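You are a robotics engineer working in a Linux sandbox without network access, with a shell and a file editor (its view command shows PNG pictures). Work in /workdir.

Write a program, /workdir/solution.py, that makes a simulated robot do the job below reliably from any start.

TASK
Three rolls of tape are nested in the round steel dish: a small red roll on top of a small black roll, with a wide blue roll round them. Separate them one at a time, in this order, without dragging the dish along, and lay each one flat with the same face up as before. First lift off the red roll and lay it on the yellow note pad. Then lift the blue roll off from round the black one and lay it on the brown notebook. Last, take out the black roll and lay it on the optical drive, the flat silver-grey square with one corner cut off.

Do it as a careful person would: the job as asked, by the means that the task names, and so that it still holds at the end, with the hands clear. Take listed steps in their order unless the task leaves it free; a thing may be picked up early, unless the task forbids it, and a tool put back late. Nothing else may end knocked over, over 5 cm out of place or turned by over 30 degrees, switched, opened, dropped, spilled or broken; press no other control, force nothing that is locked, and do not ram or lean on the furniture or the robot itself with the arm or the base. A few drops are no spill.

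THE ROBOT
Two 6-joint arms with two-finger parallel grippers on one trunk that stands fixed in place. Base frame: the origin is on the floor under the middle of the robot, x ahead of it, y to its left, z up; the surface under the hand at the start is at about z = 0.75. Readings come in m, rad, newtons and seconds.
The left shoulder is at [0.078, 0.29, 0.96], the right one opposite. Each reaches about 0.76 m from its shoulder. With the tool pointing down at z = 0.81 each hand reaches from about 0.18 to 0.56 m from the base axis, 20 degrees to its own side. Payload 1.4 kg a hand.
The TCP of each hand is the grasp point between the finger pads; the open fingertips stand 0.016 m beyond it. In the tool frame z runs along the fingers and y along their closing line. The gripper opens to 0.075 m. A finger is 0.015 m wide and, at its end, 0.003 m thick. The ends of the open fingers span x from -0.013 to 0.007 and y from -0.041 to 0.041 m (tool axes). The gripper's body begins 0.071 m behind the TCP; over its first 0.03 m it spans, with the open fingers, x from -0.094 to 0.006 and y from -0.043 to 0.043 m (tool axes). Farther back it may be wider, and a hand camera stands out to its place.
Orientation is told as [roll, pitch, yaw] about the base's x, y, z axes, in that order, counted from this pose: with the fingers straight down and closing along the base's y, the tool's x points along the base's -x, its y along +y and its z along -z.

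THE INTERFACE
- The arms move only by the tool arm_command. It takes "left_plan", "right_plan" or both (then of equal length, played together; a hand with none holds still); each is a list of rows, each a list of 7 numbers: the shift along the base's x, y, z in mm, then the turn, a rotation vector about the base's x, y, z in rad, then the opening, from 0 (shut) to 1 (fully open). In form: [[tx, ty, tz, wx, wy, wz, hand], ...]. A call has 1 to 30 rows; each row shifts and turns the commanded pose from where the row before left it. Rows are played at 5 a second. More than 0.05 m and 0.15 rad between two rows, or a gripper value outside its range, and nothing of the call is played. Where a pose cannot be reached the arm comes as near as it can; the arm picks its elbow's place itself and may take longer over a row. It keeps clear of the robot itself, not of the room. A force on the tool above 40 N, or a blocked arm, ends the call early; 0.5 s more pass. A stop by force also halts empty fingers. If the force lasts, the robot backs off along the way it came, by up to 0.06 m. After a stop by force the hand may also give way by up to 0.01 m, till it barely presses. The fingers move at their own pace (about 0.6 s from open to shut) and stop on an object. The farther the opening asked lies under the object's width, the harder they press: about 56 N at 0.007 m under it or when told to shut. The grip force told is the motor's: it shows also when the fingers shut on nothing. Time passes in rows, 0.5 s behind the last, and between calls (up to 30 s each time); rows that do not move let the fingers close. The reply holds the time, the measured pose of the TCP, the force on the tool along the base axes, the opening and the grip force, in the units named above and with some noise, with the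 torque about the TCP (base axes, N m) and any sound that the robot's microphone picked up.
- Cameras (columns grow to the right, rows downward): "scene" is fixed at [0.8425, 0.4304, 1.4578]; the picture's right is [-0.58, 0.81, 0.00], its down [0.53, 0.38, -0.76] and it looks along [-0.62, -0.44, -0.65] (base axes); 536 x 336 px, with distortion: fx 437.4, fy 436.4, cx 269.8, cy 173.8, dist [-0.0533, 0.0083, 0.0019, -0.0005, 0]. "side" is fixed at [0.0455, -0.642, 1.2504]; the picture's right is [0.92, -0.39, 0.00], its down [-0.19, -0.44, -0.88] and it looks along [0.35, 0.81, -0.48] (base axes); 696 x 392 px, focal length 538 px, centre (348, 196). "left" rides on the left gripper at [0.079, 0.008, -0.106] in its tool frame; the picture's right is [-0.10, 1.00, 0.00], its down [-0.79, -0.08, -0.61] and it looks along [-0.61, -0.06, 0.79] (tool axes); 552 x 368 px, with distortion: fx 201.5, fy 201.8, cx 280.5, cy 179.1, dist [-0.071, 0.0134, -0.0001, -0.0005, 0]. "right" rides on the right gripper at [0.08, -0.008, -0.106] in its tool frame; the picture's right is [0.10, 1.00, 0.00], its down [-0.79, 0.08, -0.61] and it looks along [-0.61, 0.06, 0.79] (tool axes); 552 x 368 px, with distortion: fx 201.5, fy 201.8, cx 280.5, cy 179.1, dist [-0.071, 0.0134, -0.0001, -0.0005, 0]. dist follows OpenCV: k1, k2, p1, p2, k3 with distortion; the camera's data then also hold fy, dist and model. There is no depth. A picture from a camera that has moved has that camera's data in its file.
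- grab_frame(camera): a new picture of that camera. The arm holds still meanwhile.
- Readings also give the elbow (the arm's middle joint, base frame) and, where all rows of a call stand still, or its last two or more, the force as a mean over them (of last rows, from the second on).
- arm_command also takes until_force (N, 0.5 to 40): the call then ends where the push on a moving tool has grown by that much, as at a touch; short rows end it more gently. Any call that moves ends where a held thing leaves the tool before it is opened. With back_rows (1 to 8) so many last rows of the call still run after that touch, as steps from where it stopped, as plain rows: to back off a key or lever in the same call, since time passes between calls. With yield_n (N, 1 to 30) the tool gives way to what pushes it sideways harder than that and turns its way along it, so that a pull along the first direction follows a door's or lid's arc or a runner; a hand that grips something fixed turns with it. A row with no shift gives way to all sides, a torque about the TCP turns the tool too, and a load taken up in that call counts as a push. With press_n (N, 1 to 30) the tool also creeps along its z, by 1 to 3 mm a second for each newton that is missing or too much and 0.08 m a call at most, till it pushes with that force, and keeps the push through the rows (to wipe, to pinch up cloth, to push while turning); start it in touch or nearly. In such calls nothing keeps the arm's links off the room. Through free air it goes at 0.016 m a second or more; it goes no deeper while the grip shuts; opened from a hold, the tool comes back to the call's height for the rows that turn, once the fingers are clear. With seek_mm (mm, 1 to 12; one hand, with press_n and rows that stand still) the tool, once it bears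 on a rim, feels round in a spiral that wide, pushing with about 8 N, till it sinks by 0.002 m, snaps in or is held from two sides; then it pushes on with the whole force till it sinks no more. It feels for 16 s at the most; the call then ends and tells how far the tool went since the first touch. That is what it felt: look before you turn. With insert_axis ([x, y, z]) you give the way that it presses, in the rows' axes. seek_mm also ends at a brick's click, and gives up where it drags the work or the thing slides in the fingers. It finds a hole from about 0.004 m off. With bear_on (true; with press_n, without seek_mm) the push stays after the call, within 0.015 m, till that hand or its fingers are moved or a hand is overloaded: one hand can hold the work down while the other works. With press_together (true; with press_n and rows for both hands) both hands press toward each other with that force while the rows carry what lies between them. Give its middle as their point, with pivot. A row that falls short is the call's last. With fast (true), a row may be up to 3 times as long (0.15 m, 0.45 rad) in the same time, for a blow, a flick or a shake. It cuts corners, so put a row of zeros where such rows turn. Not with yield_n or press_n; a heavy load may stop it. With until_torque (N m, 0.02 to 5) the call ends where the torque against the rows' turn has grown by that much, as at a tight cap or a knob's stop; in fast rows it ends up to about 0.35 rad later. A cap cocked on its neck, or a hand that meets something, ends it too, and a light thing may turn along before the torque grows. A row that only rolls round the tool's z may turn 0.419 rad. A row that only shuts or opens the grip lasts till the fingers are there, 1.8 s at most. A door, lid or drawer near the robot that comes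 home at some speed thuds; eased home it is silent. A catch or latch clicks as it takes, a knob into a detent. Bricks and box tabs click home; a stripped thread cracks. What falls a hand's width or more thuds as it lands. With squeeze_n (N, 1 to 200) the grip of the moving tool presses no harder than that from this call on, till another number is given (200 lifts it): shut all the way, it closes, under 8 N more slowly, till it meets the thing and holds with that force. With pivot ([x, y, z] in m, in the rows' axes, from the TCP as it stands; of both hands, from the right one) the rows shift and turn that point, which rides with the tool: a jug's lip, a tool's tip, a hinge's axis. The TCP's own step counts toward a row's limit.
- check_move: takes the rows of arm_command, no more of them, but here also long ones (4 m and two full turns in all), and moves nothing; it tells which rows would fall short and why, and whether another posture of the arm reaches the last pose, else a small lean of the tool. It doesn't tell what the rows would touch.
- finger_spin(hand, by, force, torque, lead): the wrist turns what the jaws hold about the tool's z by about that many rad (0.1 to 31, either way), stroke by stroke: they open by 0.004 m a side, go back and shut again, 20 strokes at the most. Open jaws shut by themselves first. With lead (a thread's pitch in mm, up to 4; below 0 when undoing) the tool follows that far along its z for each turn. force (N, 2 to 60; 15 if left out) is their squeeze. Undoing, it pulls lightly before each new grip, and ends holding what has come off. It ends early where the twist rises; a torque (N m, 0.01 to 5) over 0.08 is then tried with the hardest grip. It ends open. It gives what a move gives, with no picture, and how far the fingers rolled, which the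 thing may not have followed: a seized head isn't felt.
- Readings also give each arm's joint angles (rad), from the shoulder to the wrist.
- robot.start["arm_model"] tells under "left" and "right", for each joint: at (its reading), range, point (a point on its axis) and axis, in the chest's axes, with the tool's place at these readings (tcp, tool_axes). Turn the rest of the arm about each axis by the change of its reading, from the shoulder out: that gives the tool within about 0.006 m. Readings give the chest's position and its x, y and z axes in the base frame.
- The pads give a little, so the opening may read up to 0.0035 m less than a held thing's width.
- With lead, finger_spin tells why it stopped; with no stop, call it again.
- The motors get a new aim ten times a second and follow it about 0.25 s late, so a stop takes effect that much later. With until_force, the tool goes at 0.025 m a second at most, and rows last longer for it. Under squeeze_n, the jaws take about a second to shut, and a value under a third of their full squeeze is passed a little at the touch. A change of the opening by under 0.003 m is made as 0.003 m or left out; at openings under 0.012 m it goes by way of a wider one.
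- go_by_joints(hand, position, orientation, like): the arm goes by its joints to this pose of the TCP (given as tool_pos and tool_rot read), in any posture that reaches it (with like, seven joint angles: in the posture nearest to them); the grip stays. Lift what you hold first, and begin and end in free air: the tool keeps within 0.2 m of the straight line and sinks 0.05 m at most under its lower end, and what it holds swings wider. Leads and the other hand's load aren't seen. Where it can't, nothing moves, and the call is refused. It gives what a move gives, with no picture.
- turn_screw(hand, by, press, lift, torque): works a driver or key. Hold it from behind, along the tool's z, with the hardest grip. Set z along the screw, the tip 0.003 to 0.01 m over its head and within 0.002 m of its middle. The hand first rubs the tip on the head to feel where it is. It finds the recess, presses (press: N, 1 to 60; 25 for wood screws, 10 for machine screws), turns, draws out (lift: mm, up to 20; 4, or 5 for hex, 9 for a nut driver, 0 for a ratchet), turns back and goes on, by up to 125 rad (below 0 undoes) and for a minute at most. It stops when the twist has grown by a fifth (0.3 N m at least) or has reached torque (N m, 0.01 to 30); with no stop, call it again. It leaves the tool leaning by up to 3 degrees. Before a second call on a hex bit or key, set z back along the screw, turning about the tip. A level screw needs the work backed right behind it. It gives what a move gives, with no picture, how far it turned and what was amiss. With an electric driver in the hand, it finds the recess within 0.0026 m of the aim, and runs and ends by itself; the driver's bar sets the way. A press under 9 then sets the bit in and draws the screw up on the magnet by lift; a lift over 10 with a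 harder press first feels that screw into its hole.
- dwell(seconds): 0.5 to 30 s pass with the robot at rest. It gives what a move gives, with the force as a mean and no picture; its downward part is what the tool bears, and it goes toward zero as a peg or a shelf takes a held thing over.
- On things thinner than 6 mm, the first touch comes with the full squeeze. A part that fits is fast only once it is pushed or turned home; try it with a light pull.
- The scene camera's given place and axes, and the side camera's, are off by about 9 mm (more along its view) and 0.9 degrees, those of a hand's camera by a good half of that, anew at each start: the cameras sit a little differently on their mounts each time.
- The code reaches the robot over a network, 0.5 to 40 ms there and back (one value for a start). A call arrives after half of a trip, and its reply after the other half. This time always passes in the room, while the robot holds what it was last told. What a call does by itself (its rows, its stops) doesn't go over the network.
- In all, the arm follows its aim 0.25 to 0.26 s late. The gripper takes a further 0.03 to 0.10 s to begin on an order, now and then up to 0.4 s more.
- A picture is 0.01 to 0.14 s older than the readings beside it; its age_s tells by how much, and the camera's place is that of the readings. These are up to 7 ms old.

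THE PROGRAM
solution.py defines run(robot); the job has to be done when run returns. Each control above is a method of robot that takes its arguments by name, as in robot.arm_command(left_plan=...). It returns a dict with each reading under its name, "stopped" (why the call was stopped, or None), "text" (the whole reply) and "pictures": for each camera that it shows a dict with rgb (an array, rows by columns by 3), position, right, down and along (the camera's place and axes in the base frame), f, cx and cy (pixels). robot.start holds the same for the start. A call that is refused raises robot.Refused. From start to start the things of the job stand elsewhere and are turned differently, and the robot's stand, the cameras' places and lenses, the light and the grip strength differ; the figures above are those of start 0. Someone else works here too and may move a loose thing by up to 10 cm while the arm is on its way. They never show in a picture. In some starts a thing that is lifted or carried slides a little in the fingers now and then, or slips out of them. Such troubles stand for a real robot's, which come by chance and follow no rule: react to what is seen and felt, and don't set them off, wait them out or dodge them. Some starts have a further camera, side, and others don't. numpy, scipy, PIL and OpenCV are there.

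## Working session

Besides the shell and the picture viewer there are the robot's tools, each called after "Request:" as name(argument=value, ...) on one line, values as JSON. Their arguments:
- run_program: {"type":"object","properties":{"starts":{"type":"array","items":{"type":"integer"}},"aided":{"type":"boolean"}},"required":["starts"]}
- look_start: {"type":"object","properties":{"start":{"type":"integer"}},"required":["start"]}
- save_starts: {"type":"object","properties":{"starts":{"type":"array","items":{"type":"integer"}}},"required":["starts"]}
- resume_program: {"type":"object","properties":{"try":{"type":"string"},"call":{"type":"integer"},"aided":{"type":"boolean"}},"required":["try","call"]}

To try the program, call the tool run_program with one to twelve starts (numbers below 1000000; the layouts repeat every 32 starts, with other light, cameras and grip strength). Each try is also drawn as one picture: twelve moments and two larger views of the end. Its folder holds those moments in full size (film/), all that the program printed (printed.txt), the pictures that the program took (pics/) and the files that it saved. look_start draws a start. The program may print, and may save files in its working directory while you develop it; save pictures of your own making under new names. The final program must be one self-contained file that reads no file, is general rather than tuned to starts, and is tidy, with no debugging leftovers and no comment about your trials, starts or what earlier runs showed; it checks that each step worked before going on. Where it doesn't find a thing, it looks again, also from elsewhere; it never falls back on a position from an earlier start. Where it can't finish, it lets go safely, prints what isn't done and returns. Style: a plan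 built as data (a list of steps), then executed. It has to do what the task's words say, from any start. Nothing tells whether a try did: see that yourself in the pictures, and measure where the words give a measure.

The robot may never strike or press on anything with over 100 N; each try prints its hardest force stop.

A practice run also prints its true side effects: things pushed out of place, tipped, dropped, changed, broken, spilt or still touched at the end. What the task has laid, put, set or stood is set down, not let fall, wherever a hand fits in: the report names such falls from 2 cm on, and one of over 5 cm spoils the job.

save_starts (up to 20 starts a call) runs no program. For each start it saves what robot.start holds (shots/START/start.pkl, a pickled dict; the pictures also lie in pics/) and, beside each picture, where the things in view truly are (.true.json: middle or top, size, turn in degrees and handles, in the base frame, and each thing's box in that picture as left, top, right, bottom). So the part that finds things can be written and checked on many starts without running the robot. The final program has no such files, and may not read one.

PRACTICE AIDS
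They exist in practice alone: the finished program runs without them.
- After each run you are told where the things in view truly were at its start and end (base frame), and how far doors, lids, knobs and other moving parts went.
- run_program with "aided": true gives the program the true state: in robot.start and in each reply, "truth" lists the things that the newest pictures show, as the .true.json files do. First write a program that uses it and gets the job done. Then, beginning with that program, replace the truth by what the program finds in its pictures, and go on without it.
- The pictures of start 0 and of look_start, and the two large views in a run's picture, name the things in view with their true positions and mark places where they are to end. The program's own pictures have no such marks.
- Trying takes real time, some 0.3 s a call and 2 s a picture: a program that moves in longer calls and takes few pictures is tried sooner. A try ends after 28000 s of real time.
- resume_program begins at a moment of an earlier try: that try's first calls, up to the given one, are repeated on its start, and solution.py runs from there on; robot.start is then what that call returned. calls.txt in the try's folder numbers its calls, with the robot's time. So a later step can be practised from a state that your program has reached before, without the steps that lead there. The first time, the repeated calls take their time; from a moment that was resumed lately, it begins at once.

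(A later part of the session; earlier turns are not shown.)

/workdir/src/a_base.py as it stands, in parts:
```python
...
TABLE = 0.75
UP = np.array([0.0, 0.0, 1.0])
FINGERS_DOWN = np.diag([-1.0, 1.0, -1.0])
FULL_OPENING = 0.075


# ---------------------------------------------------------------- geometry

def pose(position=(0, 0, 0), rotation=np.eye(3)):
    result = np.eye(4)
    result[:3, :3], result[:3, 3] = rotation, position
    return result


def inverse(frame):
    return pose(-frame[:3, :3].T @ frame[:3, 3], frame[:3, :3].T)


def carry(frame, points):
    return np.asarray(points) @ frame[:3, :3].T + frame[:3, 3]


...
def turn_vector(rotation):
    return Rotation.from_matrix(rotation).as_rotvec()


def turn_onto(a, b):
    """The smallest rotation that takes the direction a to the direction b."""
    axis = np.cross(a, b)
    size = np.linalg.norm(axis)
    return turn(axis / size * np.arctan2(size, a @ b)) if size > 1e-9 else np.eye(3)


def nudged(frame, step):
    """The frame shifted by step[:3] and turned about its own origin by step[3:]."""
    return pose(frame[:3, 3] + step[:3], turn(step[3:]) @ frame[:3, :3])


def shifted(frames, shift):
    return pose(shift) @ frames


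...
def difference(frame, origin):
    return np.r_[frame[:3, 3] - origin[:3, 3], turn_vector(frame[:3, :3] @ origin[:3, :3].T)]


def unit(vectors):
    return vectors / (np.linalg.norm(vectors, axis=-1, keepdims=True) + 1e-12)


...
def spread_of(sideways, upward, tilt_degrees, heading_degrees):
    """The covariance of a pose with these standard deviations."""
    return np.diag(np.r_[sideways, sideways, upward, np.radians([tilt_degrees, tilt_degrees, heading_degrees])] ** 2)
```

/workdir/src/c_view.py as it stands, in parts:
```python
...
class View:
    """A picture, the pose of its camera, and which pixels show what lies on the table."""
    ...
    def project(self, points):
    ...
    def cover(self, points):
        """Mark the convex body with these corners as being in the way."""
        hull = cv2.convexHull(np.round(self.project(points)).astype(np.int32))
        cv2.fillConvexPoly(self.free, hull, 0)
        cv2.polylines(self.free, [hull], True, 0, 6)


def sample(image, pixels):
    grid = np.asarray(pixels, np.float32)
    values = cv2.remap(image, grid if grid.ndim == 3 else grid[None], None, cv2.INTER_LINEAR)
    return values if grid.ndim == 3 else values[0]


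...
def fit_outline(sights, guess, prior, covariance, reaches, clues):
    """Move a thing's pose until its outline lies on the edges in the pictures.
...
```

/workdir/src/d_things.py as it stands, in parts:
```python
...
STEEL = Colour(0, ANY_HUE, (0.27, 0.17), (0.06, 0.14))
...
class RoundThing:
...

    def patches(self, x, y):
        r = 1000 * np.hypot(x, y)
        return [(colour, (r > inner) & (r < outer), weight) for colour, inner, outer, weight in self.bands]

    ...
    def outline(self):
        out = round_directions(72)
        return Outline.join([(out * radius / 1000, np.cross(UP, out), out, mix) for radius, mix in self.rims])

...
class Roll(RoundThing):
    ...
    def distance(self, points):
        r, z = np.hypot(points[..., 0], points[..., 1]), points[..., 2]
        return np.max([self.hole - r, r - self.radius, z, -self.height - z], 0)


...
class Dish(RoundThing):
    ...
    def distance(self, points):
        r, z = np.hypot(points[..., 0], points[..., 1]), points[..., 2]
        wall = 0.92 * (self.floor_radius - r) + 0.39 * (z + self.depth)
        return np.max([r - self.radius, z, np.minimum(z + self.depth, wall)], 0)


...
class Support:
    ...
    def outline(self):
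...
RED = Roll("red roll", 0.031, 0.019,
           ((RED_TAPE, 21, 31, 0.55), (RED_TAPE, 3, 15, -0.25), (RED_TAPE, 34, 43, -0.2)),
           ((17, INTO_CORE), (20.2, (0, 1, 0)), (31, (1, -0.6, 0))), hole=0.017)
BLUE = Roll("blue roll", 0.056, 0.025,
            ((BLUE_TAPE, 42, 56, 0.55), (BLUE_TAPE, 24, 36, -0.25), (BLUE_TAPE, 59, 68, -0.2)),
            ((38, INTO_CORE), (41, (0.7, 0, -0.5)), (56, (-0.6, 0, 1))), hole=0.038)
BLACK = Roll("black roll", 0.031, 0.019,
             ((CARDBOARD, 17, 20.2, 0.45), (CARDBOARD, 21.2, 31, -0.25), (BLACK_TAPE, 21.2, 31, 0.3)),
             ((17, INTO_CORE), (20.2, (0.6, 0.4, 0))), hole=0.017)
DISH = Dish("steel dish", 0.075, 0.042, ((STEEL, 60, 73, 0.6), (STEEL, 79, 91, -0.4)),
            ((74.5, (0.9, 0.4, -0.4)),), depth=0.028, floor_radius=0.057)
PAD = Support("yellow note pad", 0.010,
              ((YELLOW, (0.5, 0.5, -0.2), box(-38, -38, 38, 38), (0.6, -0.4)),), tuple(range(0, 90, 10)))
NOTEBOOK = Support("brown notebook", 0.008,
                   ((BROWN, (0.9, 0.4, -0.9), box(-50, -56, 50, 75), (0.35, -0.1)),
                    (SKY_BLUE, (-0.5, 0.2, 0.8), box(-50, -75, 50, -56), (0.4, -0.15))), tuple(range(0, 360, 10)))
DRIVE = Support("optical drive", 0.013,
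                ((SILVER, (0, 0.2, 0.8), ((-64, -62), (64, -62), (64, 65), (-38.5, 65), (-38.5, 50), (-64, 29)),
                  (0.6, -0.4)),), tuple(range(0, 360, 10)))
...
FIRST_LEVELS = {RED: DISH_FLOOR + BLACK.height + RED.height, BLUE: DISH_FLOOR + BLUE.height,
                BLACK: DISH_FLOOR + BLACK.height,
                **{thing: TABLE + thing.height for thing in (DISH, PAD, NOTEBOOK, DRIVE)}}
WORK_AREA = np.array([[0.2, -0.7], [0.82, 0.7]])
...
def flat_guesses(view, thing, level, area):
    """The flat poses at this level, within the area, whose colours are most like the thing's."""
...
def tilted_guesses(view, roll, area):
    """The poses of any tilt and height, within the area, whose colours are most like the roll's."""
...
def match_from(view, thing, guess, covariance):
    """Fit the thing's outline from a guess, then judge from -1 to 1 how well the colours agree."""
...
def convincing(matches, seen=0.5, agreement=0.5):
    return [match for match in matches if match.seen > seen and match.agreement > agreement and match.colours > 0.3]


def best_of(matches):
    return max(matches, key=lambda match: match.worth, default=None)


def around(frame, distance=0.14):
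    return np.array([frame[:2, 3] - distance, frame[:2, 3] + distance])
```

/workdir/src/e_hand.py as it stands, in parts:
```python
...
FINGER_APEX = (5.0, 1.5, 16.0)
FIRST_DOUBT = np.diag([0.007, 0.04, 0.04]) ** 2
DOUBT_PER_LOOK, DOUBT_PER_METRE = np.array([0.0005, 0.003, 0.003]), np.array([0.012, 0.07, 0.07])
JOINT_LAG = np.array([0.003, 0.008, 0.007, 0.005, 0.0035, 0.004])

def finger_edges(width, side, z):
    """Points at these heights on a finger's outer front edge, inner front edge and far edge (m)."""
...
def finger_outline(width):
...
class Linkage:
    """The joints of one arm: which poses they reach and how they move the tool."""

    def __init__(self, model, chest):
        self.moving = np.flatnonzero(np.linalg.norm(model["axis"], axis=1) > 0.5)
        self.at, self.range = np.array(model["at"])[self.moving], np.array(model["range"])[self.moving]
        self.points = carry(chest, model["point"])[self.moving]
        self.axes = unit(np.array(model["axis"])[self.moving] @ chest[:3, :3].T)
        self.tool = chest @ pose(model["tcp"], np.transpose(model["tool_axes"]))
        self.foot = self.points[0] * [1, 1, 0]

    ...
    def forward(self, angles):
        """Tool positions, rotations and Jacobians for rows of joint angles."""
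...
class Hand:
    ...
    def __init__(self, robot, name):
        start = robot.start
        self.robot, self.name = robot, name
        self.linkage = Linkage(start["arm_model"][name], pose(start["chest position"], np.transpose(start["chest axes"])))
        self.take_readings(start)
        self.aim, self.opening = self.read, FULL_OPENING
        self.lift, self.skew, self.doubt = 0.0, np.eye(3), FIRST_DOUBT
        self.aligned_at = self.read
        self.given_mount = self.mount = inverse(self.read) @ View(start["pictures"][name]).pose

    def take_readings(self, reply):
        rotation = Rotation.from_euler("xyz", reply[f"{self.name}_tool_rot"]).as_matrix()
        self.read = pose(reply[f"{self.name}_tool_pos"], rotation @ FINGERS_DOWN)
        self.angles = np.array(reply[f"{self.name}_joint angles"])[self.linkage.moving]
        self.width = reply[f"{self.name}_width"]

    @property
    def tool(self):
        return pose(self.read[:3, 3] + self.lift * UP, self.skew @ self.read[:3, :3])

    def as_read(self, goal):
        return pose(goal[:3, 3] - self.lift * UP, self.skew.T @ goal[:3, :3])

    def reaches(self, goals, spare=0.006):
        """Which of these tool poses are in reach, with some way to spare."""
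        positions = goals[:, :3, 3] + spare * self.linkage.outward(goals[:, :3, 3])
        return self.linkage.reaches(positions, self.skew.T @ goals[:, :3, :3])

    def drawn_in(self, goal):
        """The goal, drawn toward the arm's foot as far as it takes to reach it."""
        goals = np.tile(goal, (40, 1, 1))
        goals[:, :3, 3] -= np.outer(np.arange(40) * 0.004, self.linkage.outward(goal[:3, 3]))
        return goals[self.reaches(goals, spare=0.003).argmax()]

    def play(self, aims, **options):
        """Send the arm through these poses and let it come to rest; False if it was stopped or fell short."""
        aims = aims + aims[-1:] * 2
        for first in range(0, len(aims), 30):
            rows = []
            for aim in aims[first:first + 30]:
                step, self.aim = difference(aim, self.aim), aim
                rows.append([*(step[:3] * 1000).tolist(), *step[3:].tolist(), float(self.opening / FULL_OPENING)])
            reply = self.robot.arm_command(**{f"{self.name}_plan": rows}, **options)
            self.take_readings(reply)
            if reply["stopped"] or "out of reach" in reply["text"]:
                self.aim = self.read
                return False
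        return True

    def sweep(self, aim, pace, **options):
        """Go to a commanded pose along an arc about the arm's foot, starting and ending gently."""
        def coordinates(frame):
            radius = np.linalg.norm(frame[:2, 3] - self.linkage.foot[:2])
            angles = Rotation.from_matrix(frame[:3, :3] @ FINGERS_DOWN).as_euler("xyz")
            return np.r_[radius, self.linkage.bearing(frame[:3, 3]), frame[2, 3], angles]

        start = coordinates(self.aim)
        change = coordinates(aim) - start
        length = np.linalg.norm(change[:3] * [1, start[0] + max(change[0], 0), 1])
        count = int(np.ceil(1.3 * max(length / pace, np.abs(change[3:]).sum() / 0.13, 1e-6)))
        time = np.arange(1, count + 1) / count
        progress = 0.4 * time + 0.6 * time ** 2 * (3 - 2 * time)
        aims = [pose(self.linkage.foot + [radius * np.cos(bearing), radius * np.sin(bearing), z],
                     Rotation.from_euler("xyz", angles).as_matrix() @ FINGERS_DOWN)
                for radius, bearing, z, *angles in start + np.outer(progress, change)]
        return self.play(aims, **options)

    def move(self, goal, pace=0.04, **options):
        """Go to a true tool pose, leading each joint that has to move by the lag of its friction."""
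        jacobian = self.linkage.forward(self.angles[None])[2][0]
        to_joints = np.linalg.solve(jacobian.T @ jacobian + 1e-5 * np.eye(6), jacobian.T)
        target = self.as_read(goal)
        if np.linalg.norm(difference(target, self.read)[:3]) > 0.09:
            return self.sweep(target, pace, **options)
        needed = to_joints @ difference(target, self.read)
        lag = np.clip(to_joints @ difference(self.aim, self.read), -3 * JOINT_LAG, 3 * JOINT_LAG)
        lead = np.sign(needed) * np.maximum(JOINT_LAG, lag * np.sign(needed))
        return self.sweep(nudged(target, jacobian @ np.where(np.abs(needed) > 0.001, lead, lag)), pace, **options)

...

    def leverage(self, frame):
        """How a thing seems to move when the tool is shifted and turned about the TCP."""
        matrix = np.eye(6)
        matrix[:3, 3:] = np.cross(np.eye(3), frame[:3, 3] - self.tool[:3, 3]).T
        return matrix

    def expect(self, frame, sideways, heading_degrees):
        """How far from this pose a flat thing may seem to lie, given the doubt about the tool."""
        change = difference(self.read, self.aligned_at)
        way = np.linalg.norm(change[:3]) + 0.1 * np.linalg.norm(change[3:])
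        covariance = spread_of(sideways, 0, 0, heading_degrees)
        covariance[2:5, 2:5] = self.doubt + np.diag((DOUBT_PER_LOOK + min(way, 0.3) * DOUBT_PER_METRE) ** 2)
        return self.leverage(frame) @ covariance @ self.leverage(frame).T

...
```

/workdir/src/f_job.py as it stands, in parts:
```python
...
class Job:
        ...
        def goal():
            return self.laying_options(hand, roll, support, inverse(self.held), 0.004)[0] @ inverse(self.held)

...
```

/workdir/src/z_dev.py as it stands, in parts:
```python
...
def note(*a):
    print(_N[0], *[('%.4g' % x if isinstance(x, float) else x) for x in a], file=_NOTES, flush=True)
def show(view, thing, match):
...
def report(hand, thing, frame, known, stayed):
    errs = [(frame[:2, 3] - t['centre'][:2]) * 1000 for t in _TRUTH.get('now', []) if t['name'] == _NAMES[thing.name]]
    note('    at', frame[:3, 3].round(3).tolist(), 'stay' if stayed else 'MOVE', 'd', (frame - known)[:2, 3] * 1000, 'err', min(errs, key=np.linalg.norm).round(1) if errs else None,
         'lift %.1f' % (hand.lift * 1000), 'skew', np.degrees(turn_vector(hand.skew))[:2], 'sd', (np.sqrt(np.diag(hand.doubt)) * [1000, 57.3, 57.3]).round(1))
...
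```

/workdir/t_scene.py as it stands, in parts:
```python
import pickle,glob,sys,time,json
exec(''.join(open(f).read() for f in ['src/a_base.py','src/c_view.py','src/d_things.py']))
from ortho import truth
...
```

View /workdir/v/m.png

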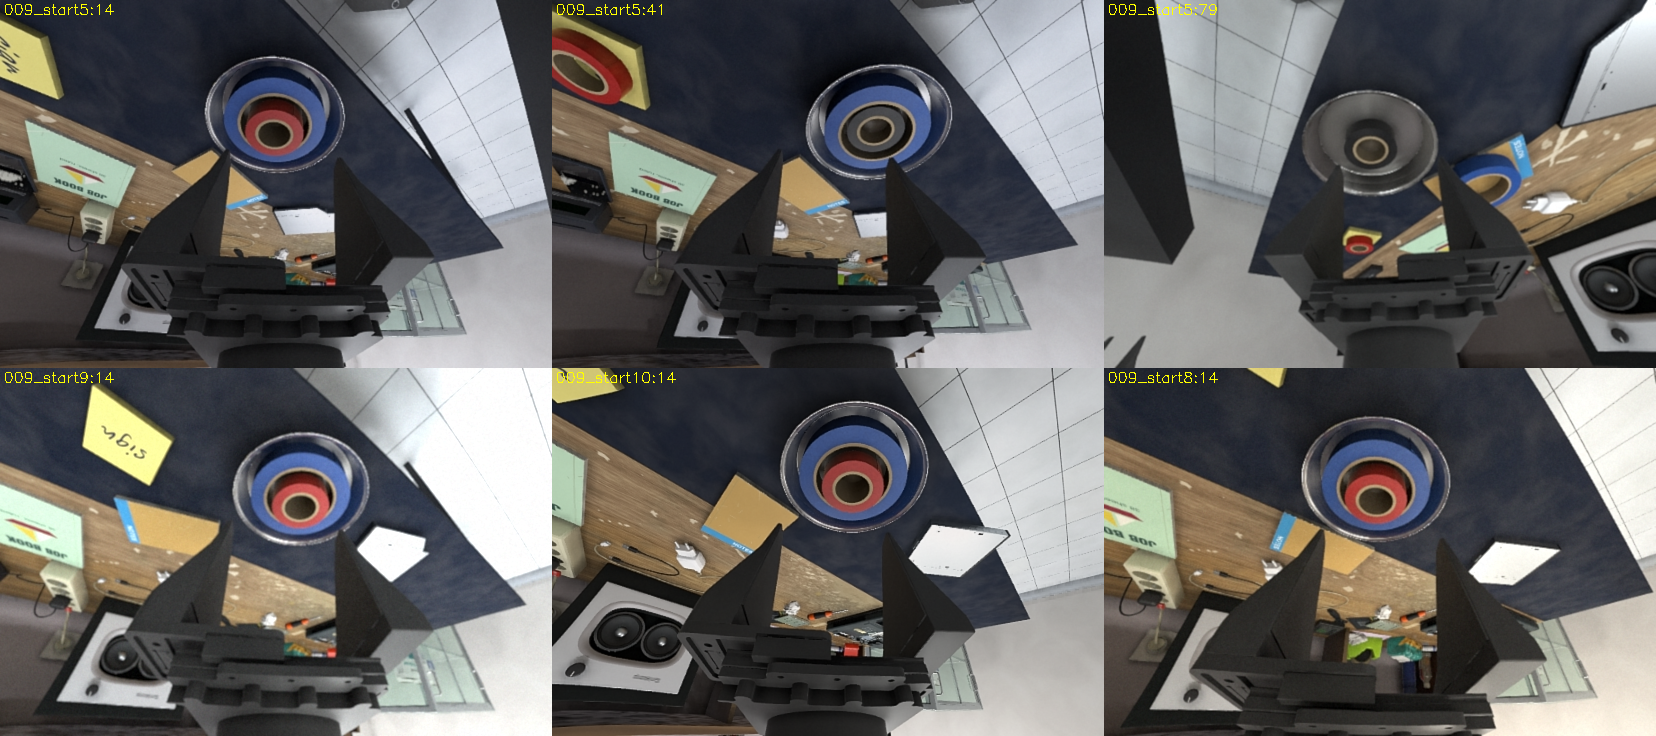

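```bash
cd /workdir && python3 - <<'E'
import re
p='src/a_base.py'; s=open(p).read()
s=s.replace('''FULL_OPENING = 0.075

''','''FULL_OPENING = 0.075


class Setback(Exception):
    """Something did not go as planned; the job goes on from what the cameras show."""

''')
s=s.replace('''def unit(vectors):''','''def apart(frame, other):
    return np.linalg.norm(frame[:2, 3] - other[:2, 3])


def unit(vectors):''')
open(p,'w').write(s)

p='src/d_things.py'; s=open(p).read()
s=s.replace('((STEEL, 60, 73, 0.6), (STEEL, 79, 91, -0.4))','((STEEL, 72, 76, 0.6), (STEEL, 79, 88, -0.4))')
s=s.replace('''    def patches(self, x, y):
        parts = []
''','''    @property
    def leeway(self):
        """How far from the middle a roll may lie."""
        return 0.3 * self.radius

    def patches(self, x, y):
        parts = []
''')
s=s.replace('''def around(frame, distance=0.14):
    return np.array([frame[:2, 3] - distance, frame[:2, 3] + distance])''','''def around(place, distance=0.14):
    return np.array([place[:2] - distance, place[:2] + distance])''')
open(p,'w').write(s)

p='src/e_hand.py'; s=open(p).read()
s=s.replace('''JOINT_LAG = np''','''DRIFT_PER_LOOK, DRIFT_PER_METRE = 0.003, 0.04
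ELBOW, LEAST_BEND = 2, 0.72
JOINT_LAG = np''')
s=s.replace('''        self.points = carry(chest''','''        self.range[ELBOW, 0] = LEAST_BEND
        self.points = carry(chest''')
s=s.replace('''    """The joints of one arm: which poses they reach and how they move the tool."""''','''    """The joints of one arm: which poses they reach, with the elbow kept bent, and how they move the tool."""''')
s=s.replace('''        self.given_mount = self.mount = inverse(self.read) @ View(start["pictures"][name]).pose
''','''        self.picture = start["pictures"][name]
        self.given_mount = self.mount = inverse(self.read) @ View(self.picture).pose
''')
a=s.index('    def play(self'); b=s.index('    def sweep(')
s=s[:a]+'''    def play(self, aims):
        """Send the arm through these commanded poses and let it come to rest."""
        aims = aims + aims[-1:] * 2
        for first in range(0, len(aims), 30):
            chunk, grip = aims[first:first + 30], self.opening / FULL_OPENING
            steps = [difference(aim, last) for aim, last in zip(chunk, [self.aim] + chunk)]
            rows = [[*(step[:3] * 1000).tolist(), *step[3:].tolist(), float(grip)] for step in steps]
            try:
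                reply = self.robot.arm_command(**{f"{self.name}_plan": rows})
            except self.robot.Refused as refusal:
                raise Setback(f"a move of the {self.name} arm was refused: {refusal}") from refusal
            self.take_readings(reply)
            cut_short = reply["stopped"] or "out of reach" in reply["text"]
            self.aim = self.read if cut_short else chunk[-1]
            if reply["stopped"]:
                raise Setback(f"the {self.name} arm stopped: {reply['stopped']}")
            if cut_short:
                return

'''+s[b:]
s=s.replace('def sweep(self, aim, pace, **options)','def sweep(self, aim, pace)').replace('        return self.play(aims, **options)\n','        self.play(aims)\n')
a=s.index('    def move(self'); b=s.index('    def leverage(')
s=s[:a]+'''    def move(self, goal, pace):
        """Go to a true tool pose; on a short way, lead each joint that has to move by the lag of its friction."""
        target = self.as_read(goal)
        if np.linalg.norm(difference(target, self.read)[:3]) < 0.09:
            jacobian = self.linkage.forward(self.angles[None])[2][0]
            to_joints = np.linalg.solve(jacobian.T @ jacobian + 1e-5 * np.eye(6), jacobian.T)
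            needed = to_joints @ difference(target, self.read)
            lag = np.clip(to_joints @ difference(self.aim, self.read), -3 * JOINT_LAG, 3 * JOINT_LAG)
            lead = np.sign(needed) * np.maximum(JOINT_LAG, lag * np.sign(needed))
            target = nudged(target, jacobian @ np.where(np.abs(needed) > 0.001, lead, lag))
        self.sweep(target, pace)

    def settle(self, goal, tolerance, pace):
        """Go to a true tool pose and correct until the readings are within the tolerance."""
        for _ in range(4):
            self.move(goal, pace)
            if np.linalg.norm(goal[:3, 3] - self.tool[:3, 3]) < tolerance:
                return

    def rise_to(self, level, pace):
        if level > self.tool[2, 3] + 0.002:
            self.move(self.drawn_in(shifted(self.tool, (level - self.tool[2, 3]) * UP)), pace)

    def set_opening(self, opening):
        self.opening = opening
        self.play([self.aim])

    def pause(self):
        self.take_readings(self.robot.dwell(seconds=0.5))

    def take_picture(self):
        self.picture = self.robot.grab_frame(camera=self.name)["pictures"][self.name]
        return View(self.picture)

    def last_view(self):
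        """The last picture, placed where the camera is now, with the hand's own parts marked."""
        view = View(self.picture)
        view.pose = self.tool @ self.mount
        for side, part in product((-1, 1), ((16, 14, 0, -10), (-10, -50, -70))):
            view.cover(carry(self.tool, finger_edges(self.width, side, part).reshape(-1, 3)))
        view.cover(carry(self.tool, list(product((-0.094, 0.008), (-0.062, 0.062), (-0.064, -0.11)))))
        return view

    def look(self):
        self.read = self.take_picture().pose @ inverse(self.given_mount)
        return self.last_view()

'''+s[b:]
a=s.index('    def expect(self')
s=s[:a]+'''    def uncertainty(self):
        """The covariance of the tool's pose, grown with the way since it was last aligned."""
        change = difference(self.read, self.aligned_at)
        way = min(np.linalg.norm(change[:3]) + 0.1 * np.linalg.norm(change[3:]), 0.3)
        covariance = spread_of(DRIFT_PER_LOOK + way * DRIFT_PER_METRE, 0, 0, 0)
        covariance[2:5, 2:5] = self.doubt + np.diag((DOUBT_PER_LOOK + way * DOUBT_PER_METRE) ** 2)
        return covariance

    def expect(self, frame, sideways, heading_degrees):
        """How far from this pose a flat thing may seem to lie that is itself unsure by so much."""
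        leverage = self.leverage(frame)
        return leverage @ (self.uncertainty() + spread_of(sideways, 0, 0, heading_degrees)) @ leverage.T

    def correction(self, frame, level):
        """The further lift and skew with which a thing seen at this pose lies flat at the level."""
        skew = turn_onto(frame[:3, 2], UP)
        return level - self.tool[2, 3] - skew[2] @ (frame[:3, 3] - self.tool[:3, 3]), skew

    def may_lie_flat(self, frame, level):
        lift, skew = self.correction(frame, level)
        bounds = 3 * np.sqrt(np.diag(self.uncertainty())[2:5]) + [0.003, 0.03, 0.03]
        return np.all(np.abs([lift, *turn_vector(skew)[:2]]) < bounds)

    def align(self, match, level):
        """Correct the tool's pose by a thing that lies flat at this level, and return the thing's true pose."""
        back = np.linalg.inv(self.leverage(match.pose))
        self.doubt, self.aligned_at = (back @ match.covariance @ back.T)[2:5, 2:5], self.read
        seen = inverse(self.tool) @ match.pose
        lift, skew = self.correction(match.pose, level)
        self.lift, self.skew = self.lift + lift, skew @ self.skew
        return self.tool @ seen

    def calibrate(self):
        """Find where the camera truly sits, from the outline of the fingers; tell if it fits well."""
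        sights = []
        for opening in (0.045, FULL_OPENING):
            self.set_opening(opening)
            view = self.take_picture()
            view.pose = self.given_mount = inverse(self.read) @ view.pose
            sights.append((view, finger_outline(self.width)))
        guesses = [pose(self.given_mount[:3, :3] @ [right, down, 0])
                   for down, right in product(np.linspace(-0.012, 0.012, 5), np.linspace(-0.009, 0.009, 4))]
        best = max((fit_outline(sights, guess, pose(), MOUNT_DOUBT, (9, 7, 5, 3, 2, 1.5), 120) for guess in guesses),
                   key=lambda match: match.agreement)
        if best.agreement > self.mount_agreement:
            self.mount, self.mount_agreement = inverse(best.pose) @ self.given_mount, best.agreement
        note("calib", self.name, best.agreement, difference(self.mount, self.given_mount) * 1000)
        return best.agreement > 0.8
'''
s=s.replace('''        self.given_mount = self.mount = inverse(self.read) @ View(self.picture).pose
''','''        self.given_mount = self.mount = inverse(self.read) @ View(self.picture).pose
        self.mount_agreement = 0.0
''')
s=s.replace('''FIRST_DOUBT = ''','''MOUNT_DOUBT = spread_of(0.006, 0.006, 0.4, 0.4)
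FIRST_DOUBT = ''')
open(p,'w').write(s)
E
cat > src/f_world.py <<'E'


# ---------------------------------------------------------------- where things lie

TOP_DOWN = (RED, BLACK, BLUE, DISH, PAD, NOTEBOOK, DRIVE)
ANY_WAY = spread_of(0.015, 0.015, 15, 1)
ARM_ERROR = 0.05


class World:
    """Where each thing was last seen.

    A loose roll may lie at any height and tilt; for each, the matches of its last picture are kept,
    because one picture leaves it open which way it tilts.
    """

    def __init__(self):
        self.poses, self.loose = {}, {}

    def centre(self, thing):
        return self.poses[thing][:3, 3]

    def level(self, thing):
        return self.centre(thing)[2] if thing in self.poses else FIRST_LEVELS[thing]

    def lies_on(self, roll, support):
        seat = inverse(self.poses[support]) @ self.poses[roll]
        flat = seat[2, 2] > np.cos(np.radians(6)) and abs(seat[2, 3] - roll.height) < 0.005
        return flat and np.hypot(*seat[:2, 3]) < support.leeway

    def clearance(self, points, but=()):
        """How far each row of points keeps from the things."""
        return np.min([thing.distance(carry(inverse(frame), points)).min(-1)
                       for thing, frame in self.poses.items() if thing not in but], 0)

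    def scan(self, view, thing):
        """Search the whole table in the picture of a fixed camera; tell if the thing was found."""
        level = TABLE + thing.height if thing in self.loose else self.level(thing)
        covariance = ANY_WAY if thing in self.loose else spread_of(0.02, 0.001, 0.1, 15)
        match = best_of(convincing([match_from(view, thing, guess, covariance)
                                    for guess in flat_guesses(view, thing, level, WORK_AREA)], agreement=0.4))
        show(view, thing, match)
        if match:
            self.poses[thing] = pose(np.r_[match.pose[:2, 3], level], match.pose[:3, :3])
        return match is not None

    def in_view(self, view, thing):
        return thing in self.poses and sample(view.free, view.project(carry(self.poses[thing], thing.outline.points))).mean()

    def flat_match(self, hand, view, thing, area, least_seen):
        """The thing where it was, even if little of it shows, or else plainly elsewhere in the area."""
        def best(guesses, sideways, heading_degrees, seen, agreement):
            matches = [match_from(view, thing, guess, hand.expect(guess, sideways, heading_degrees)) for guess in guesses]
            return best_of(match for match in convincing(matches, seen, agreement)
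                           if hand.may_lie_flat(match.pose, self.level(thing)))

        stayed = best([self.poses[thing]] if thing in self.poses else [], 0, 3, least_seen, 0.5)
        moved = best(flat_guesses(view, thing, self.level(thing), area), 0.02, 15, 0.4, 0.55)
        return moved if not stayed or (moved and moved.worth > 1.15 * stayed.worth) else stayed

    def loose_match(self, view, roll, area):
        """The pose of a loose roll on which this picture and the one before agree."""
        def fits(guesses):
            return convincing([match_from(view, roll, guess, ANY_WAY) for guess in guesses], seen=0.4)

        def seen_before(match):
            return any(apart(match.pose, old) < 0.02 and match.pose[:3, 2] @ old[:3, 2] > 0.985 for old in earlier)

        earlier = [match.pose for match in self.loose[roll]]
        confirmed = list(filter(seen_before, fits(earlier)))
        self.loose[roll] = distinct(confirmed or fits(tilted_guesses(view, roll, area)))
        if self.loose[roll]:
            self.poses[roll] = self.loose[roll][0].pose
        return best_of(confirmed)

    def update(self, thing, frame, settled):
        """Note a thing's pose. A small shift is the arm's error and holds for all that is not settled yet;
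        a large one takes along what lies in, on or under the thing."""
        known = self.poses.get(thing)
        for other in self.poses.keys() - settled if known is not None else ():
            if apart(frame, known) < ARM_ERROR or apart(self.poses[other], known) < 0.03:
                self.poses[other] = shifted(self.poses[other], (frame - known)[:3, 3])
        self.poses[thing] = frame

    def read(self, hand, view, sought, place, others=()):
        """Find the sought thing round this place in a hand's picture, and those of the others that are in view."""
        found = set()
        for thing in TOP_DOWN:
            if thing is not sought and (thing not in others or self.in_view(view, thing) < 0.3):
                continue
            area = around(place if thing is sought else self.centre(thing))
            if thing in self.loose:
                match = self.loose_match(view, thing, area)
                show(view, thing, match)
            else:
                match = self.flat_match(hand, view, thing, area, 0.1 if thing is sought else 0.3)
                show(view, thing, match)
                if match:
                    self.update(thing, hand.align(match, self.level(thing)), found)
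                    view.pose = hand.tool @ hand.mount
            if match:
                found.add(thing)
                report(hand, thing, self.poses[thing])
                if isinstance(thing, Roll):
                    view.cover(carry(self.poses[thing], thing.corners))
        return found
E
cat >> src/d_things.py <<'E'


def distinct(matches):
    """The matches of a roll, the best first, without those that repeat a better one."""
    kept = []
    for match in sorted(matches, key=lambda match: -match.worth):
        if all(apart(match.pose, other.pose) > 0.01 or match.pose[:3, 2] @ other.pose[:3, 2] < 0.99 for other in kept):
            kept.append(match)
    return kept
E
git -C /workdir status 2>/dev/null | head -1; mv src/f_job.py src_v1/f_job_second.py
```

```text
(no output)
```

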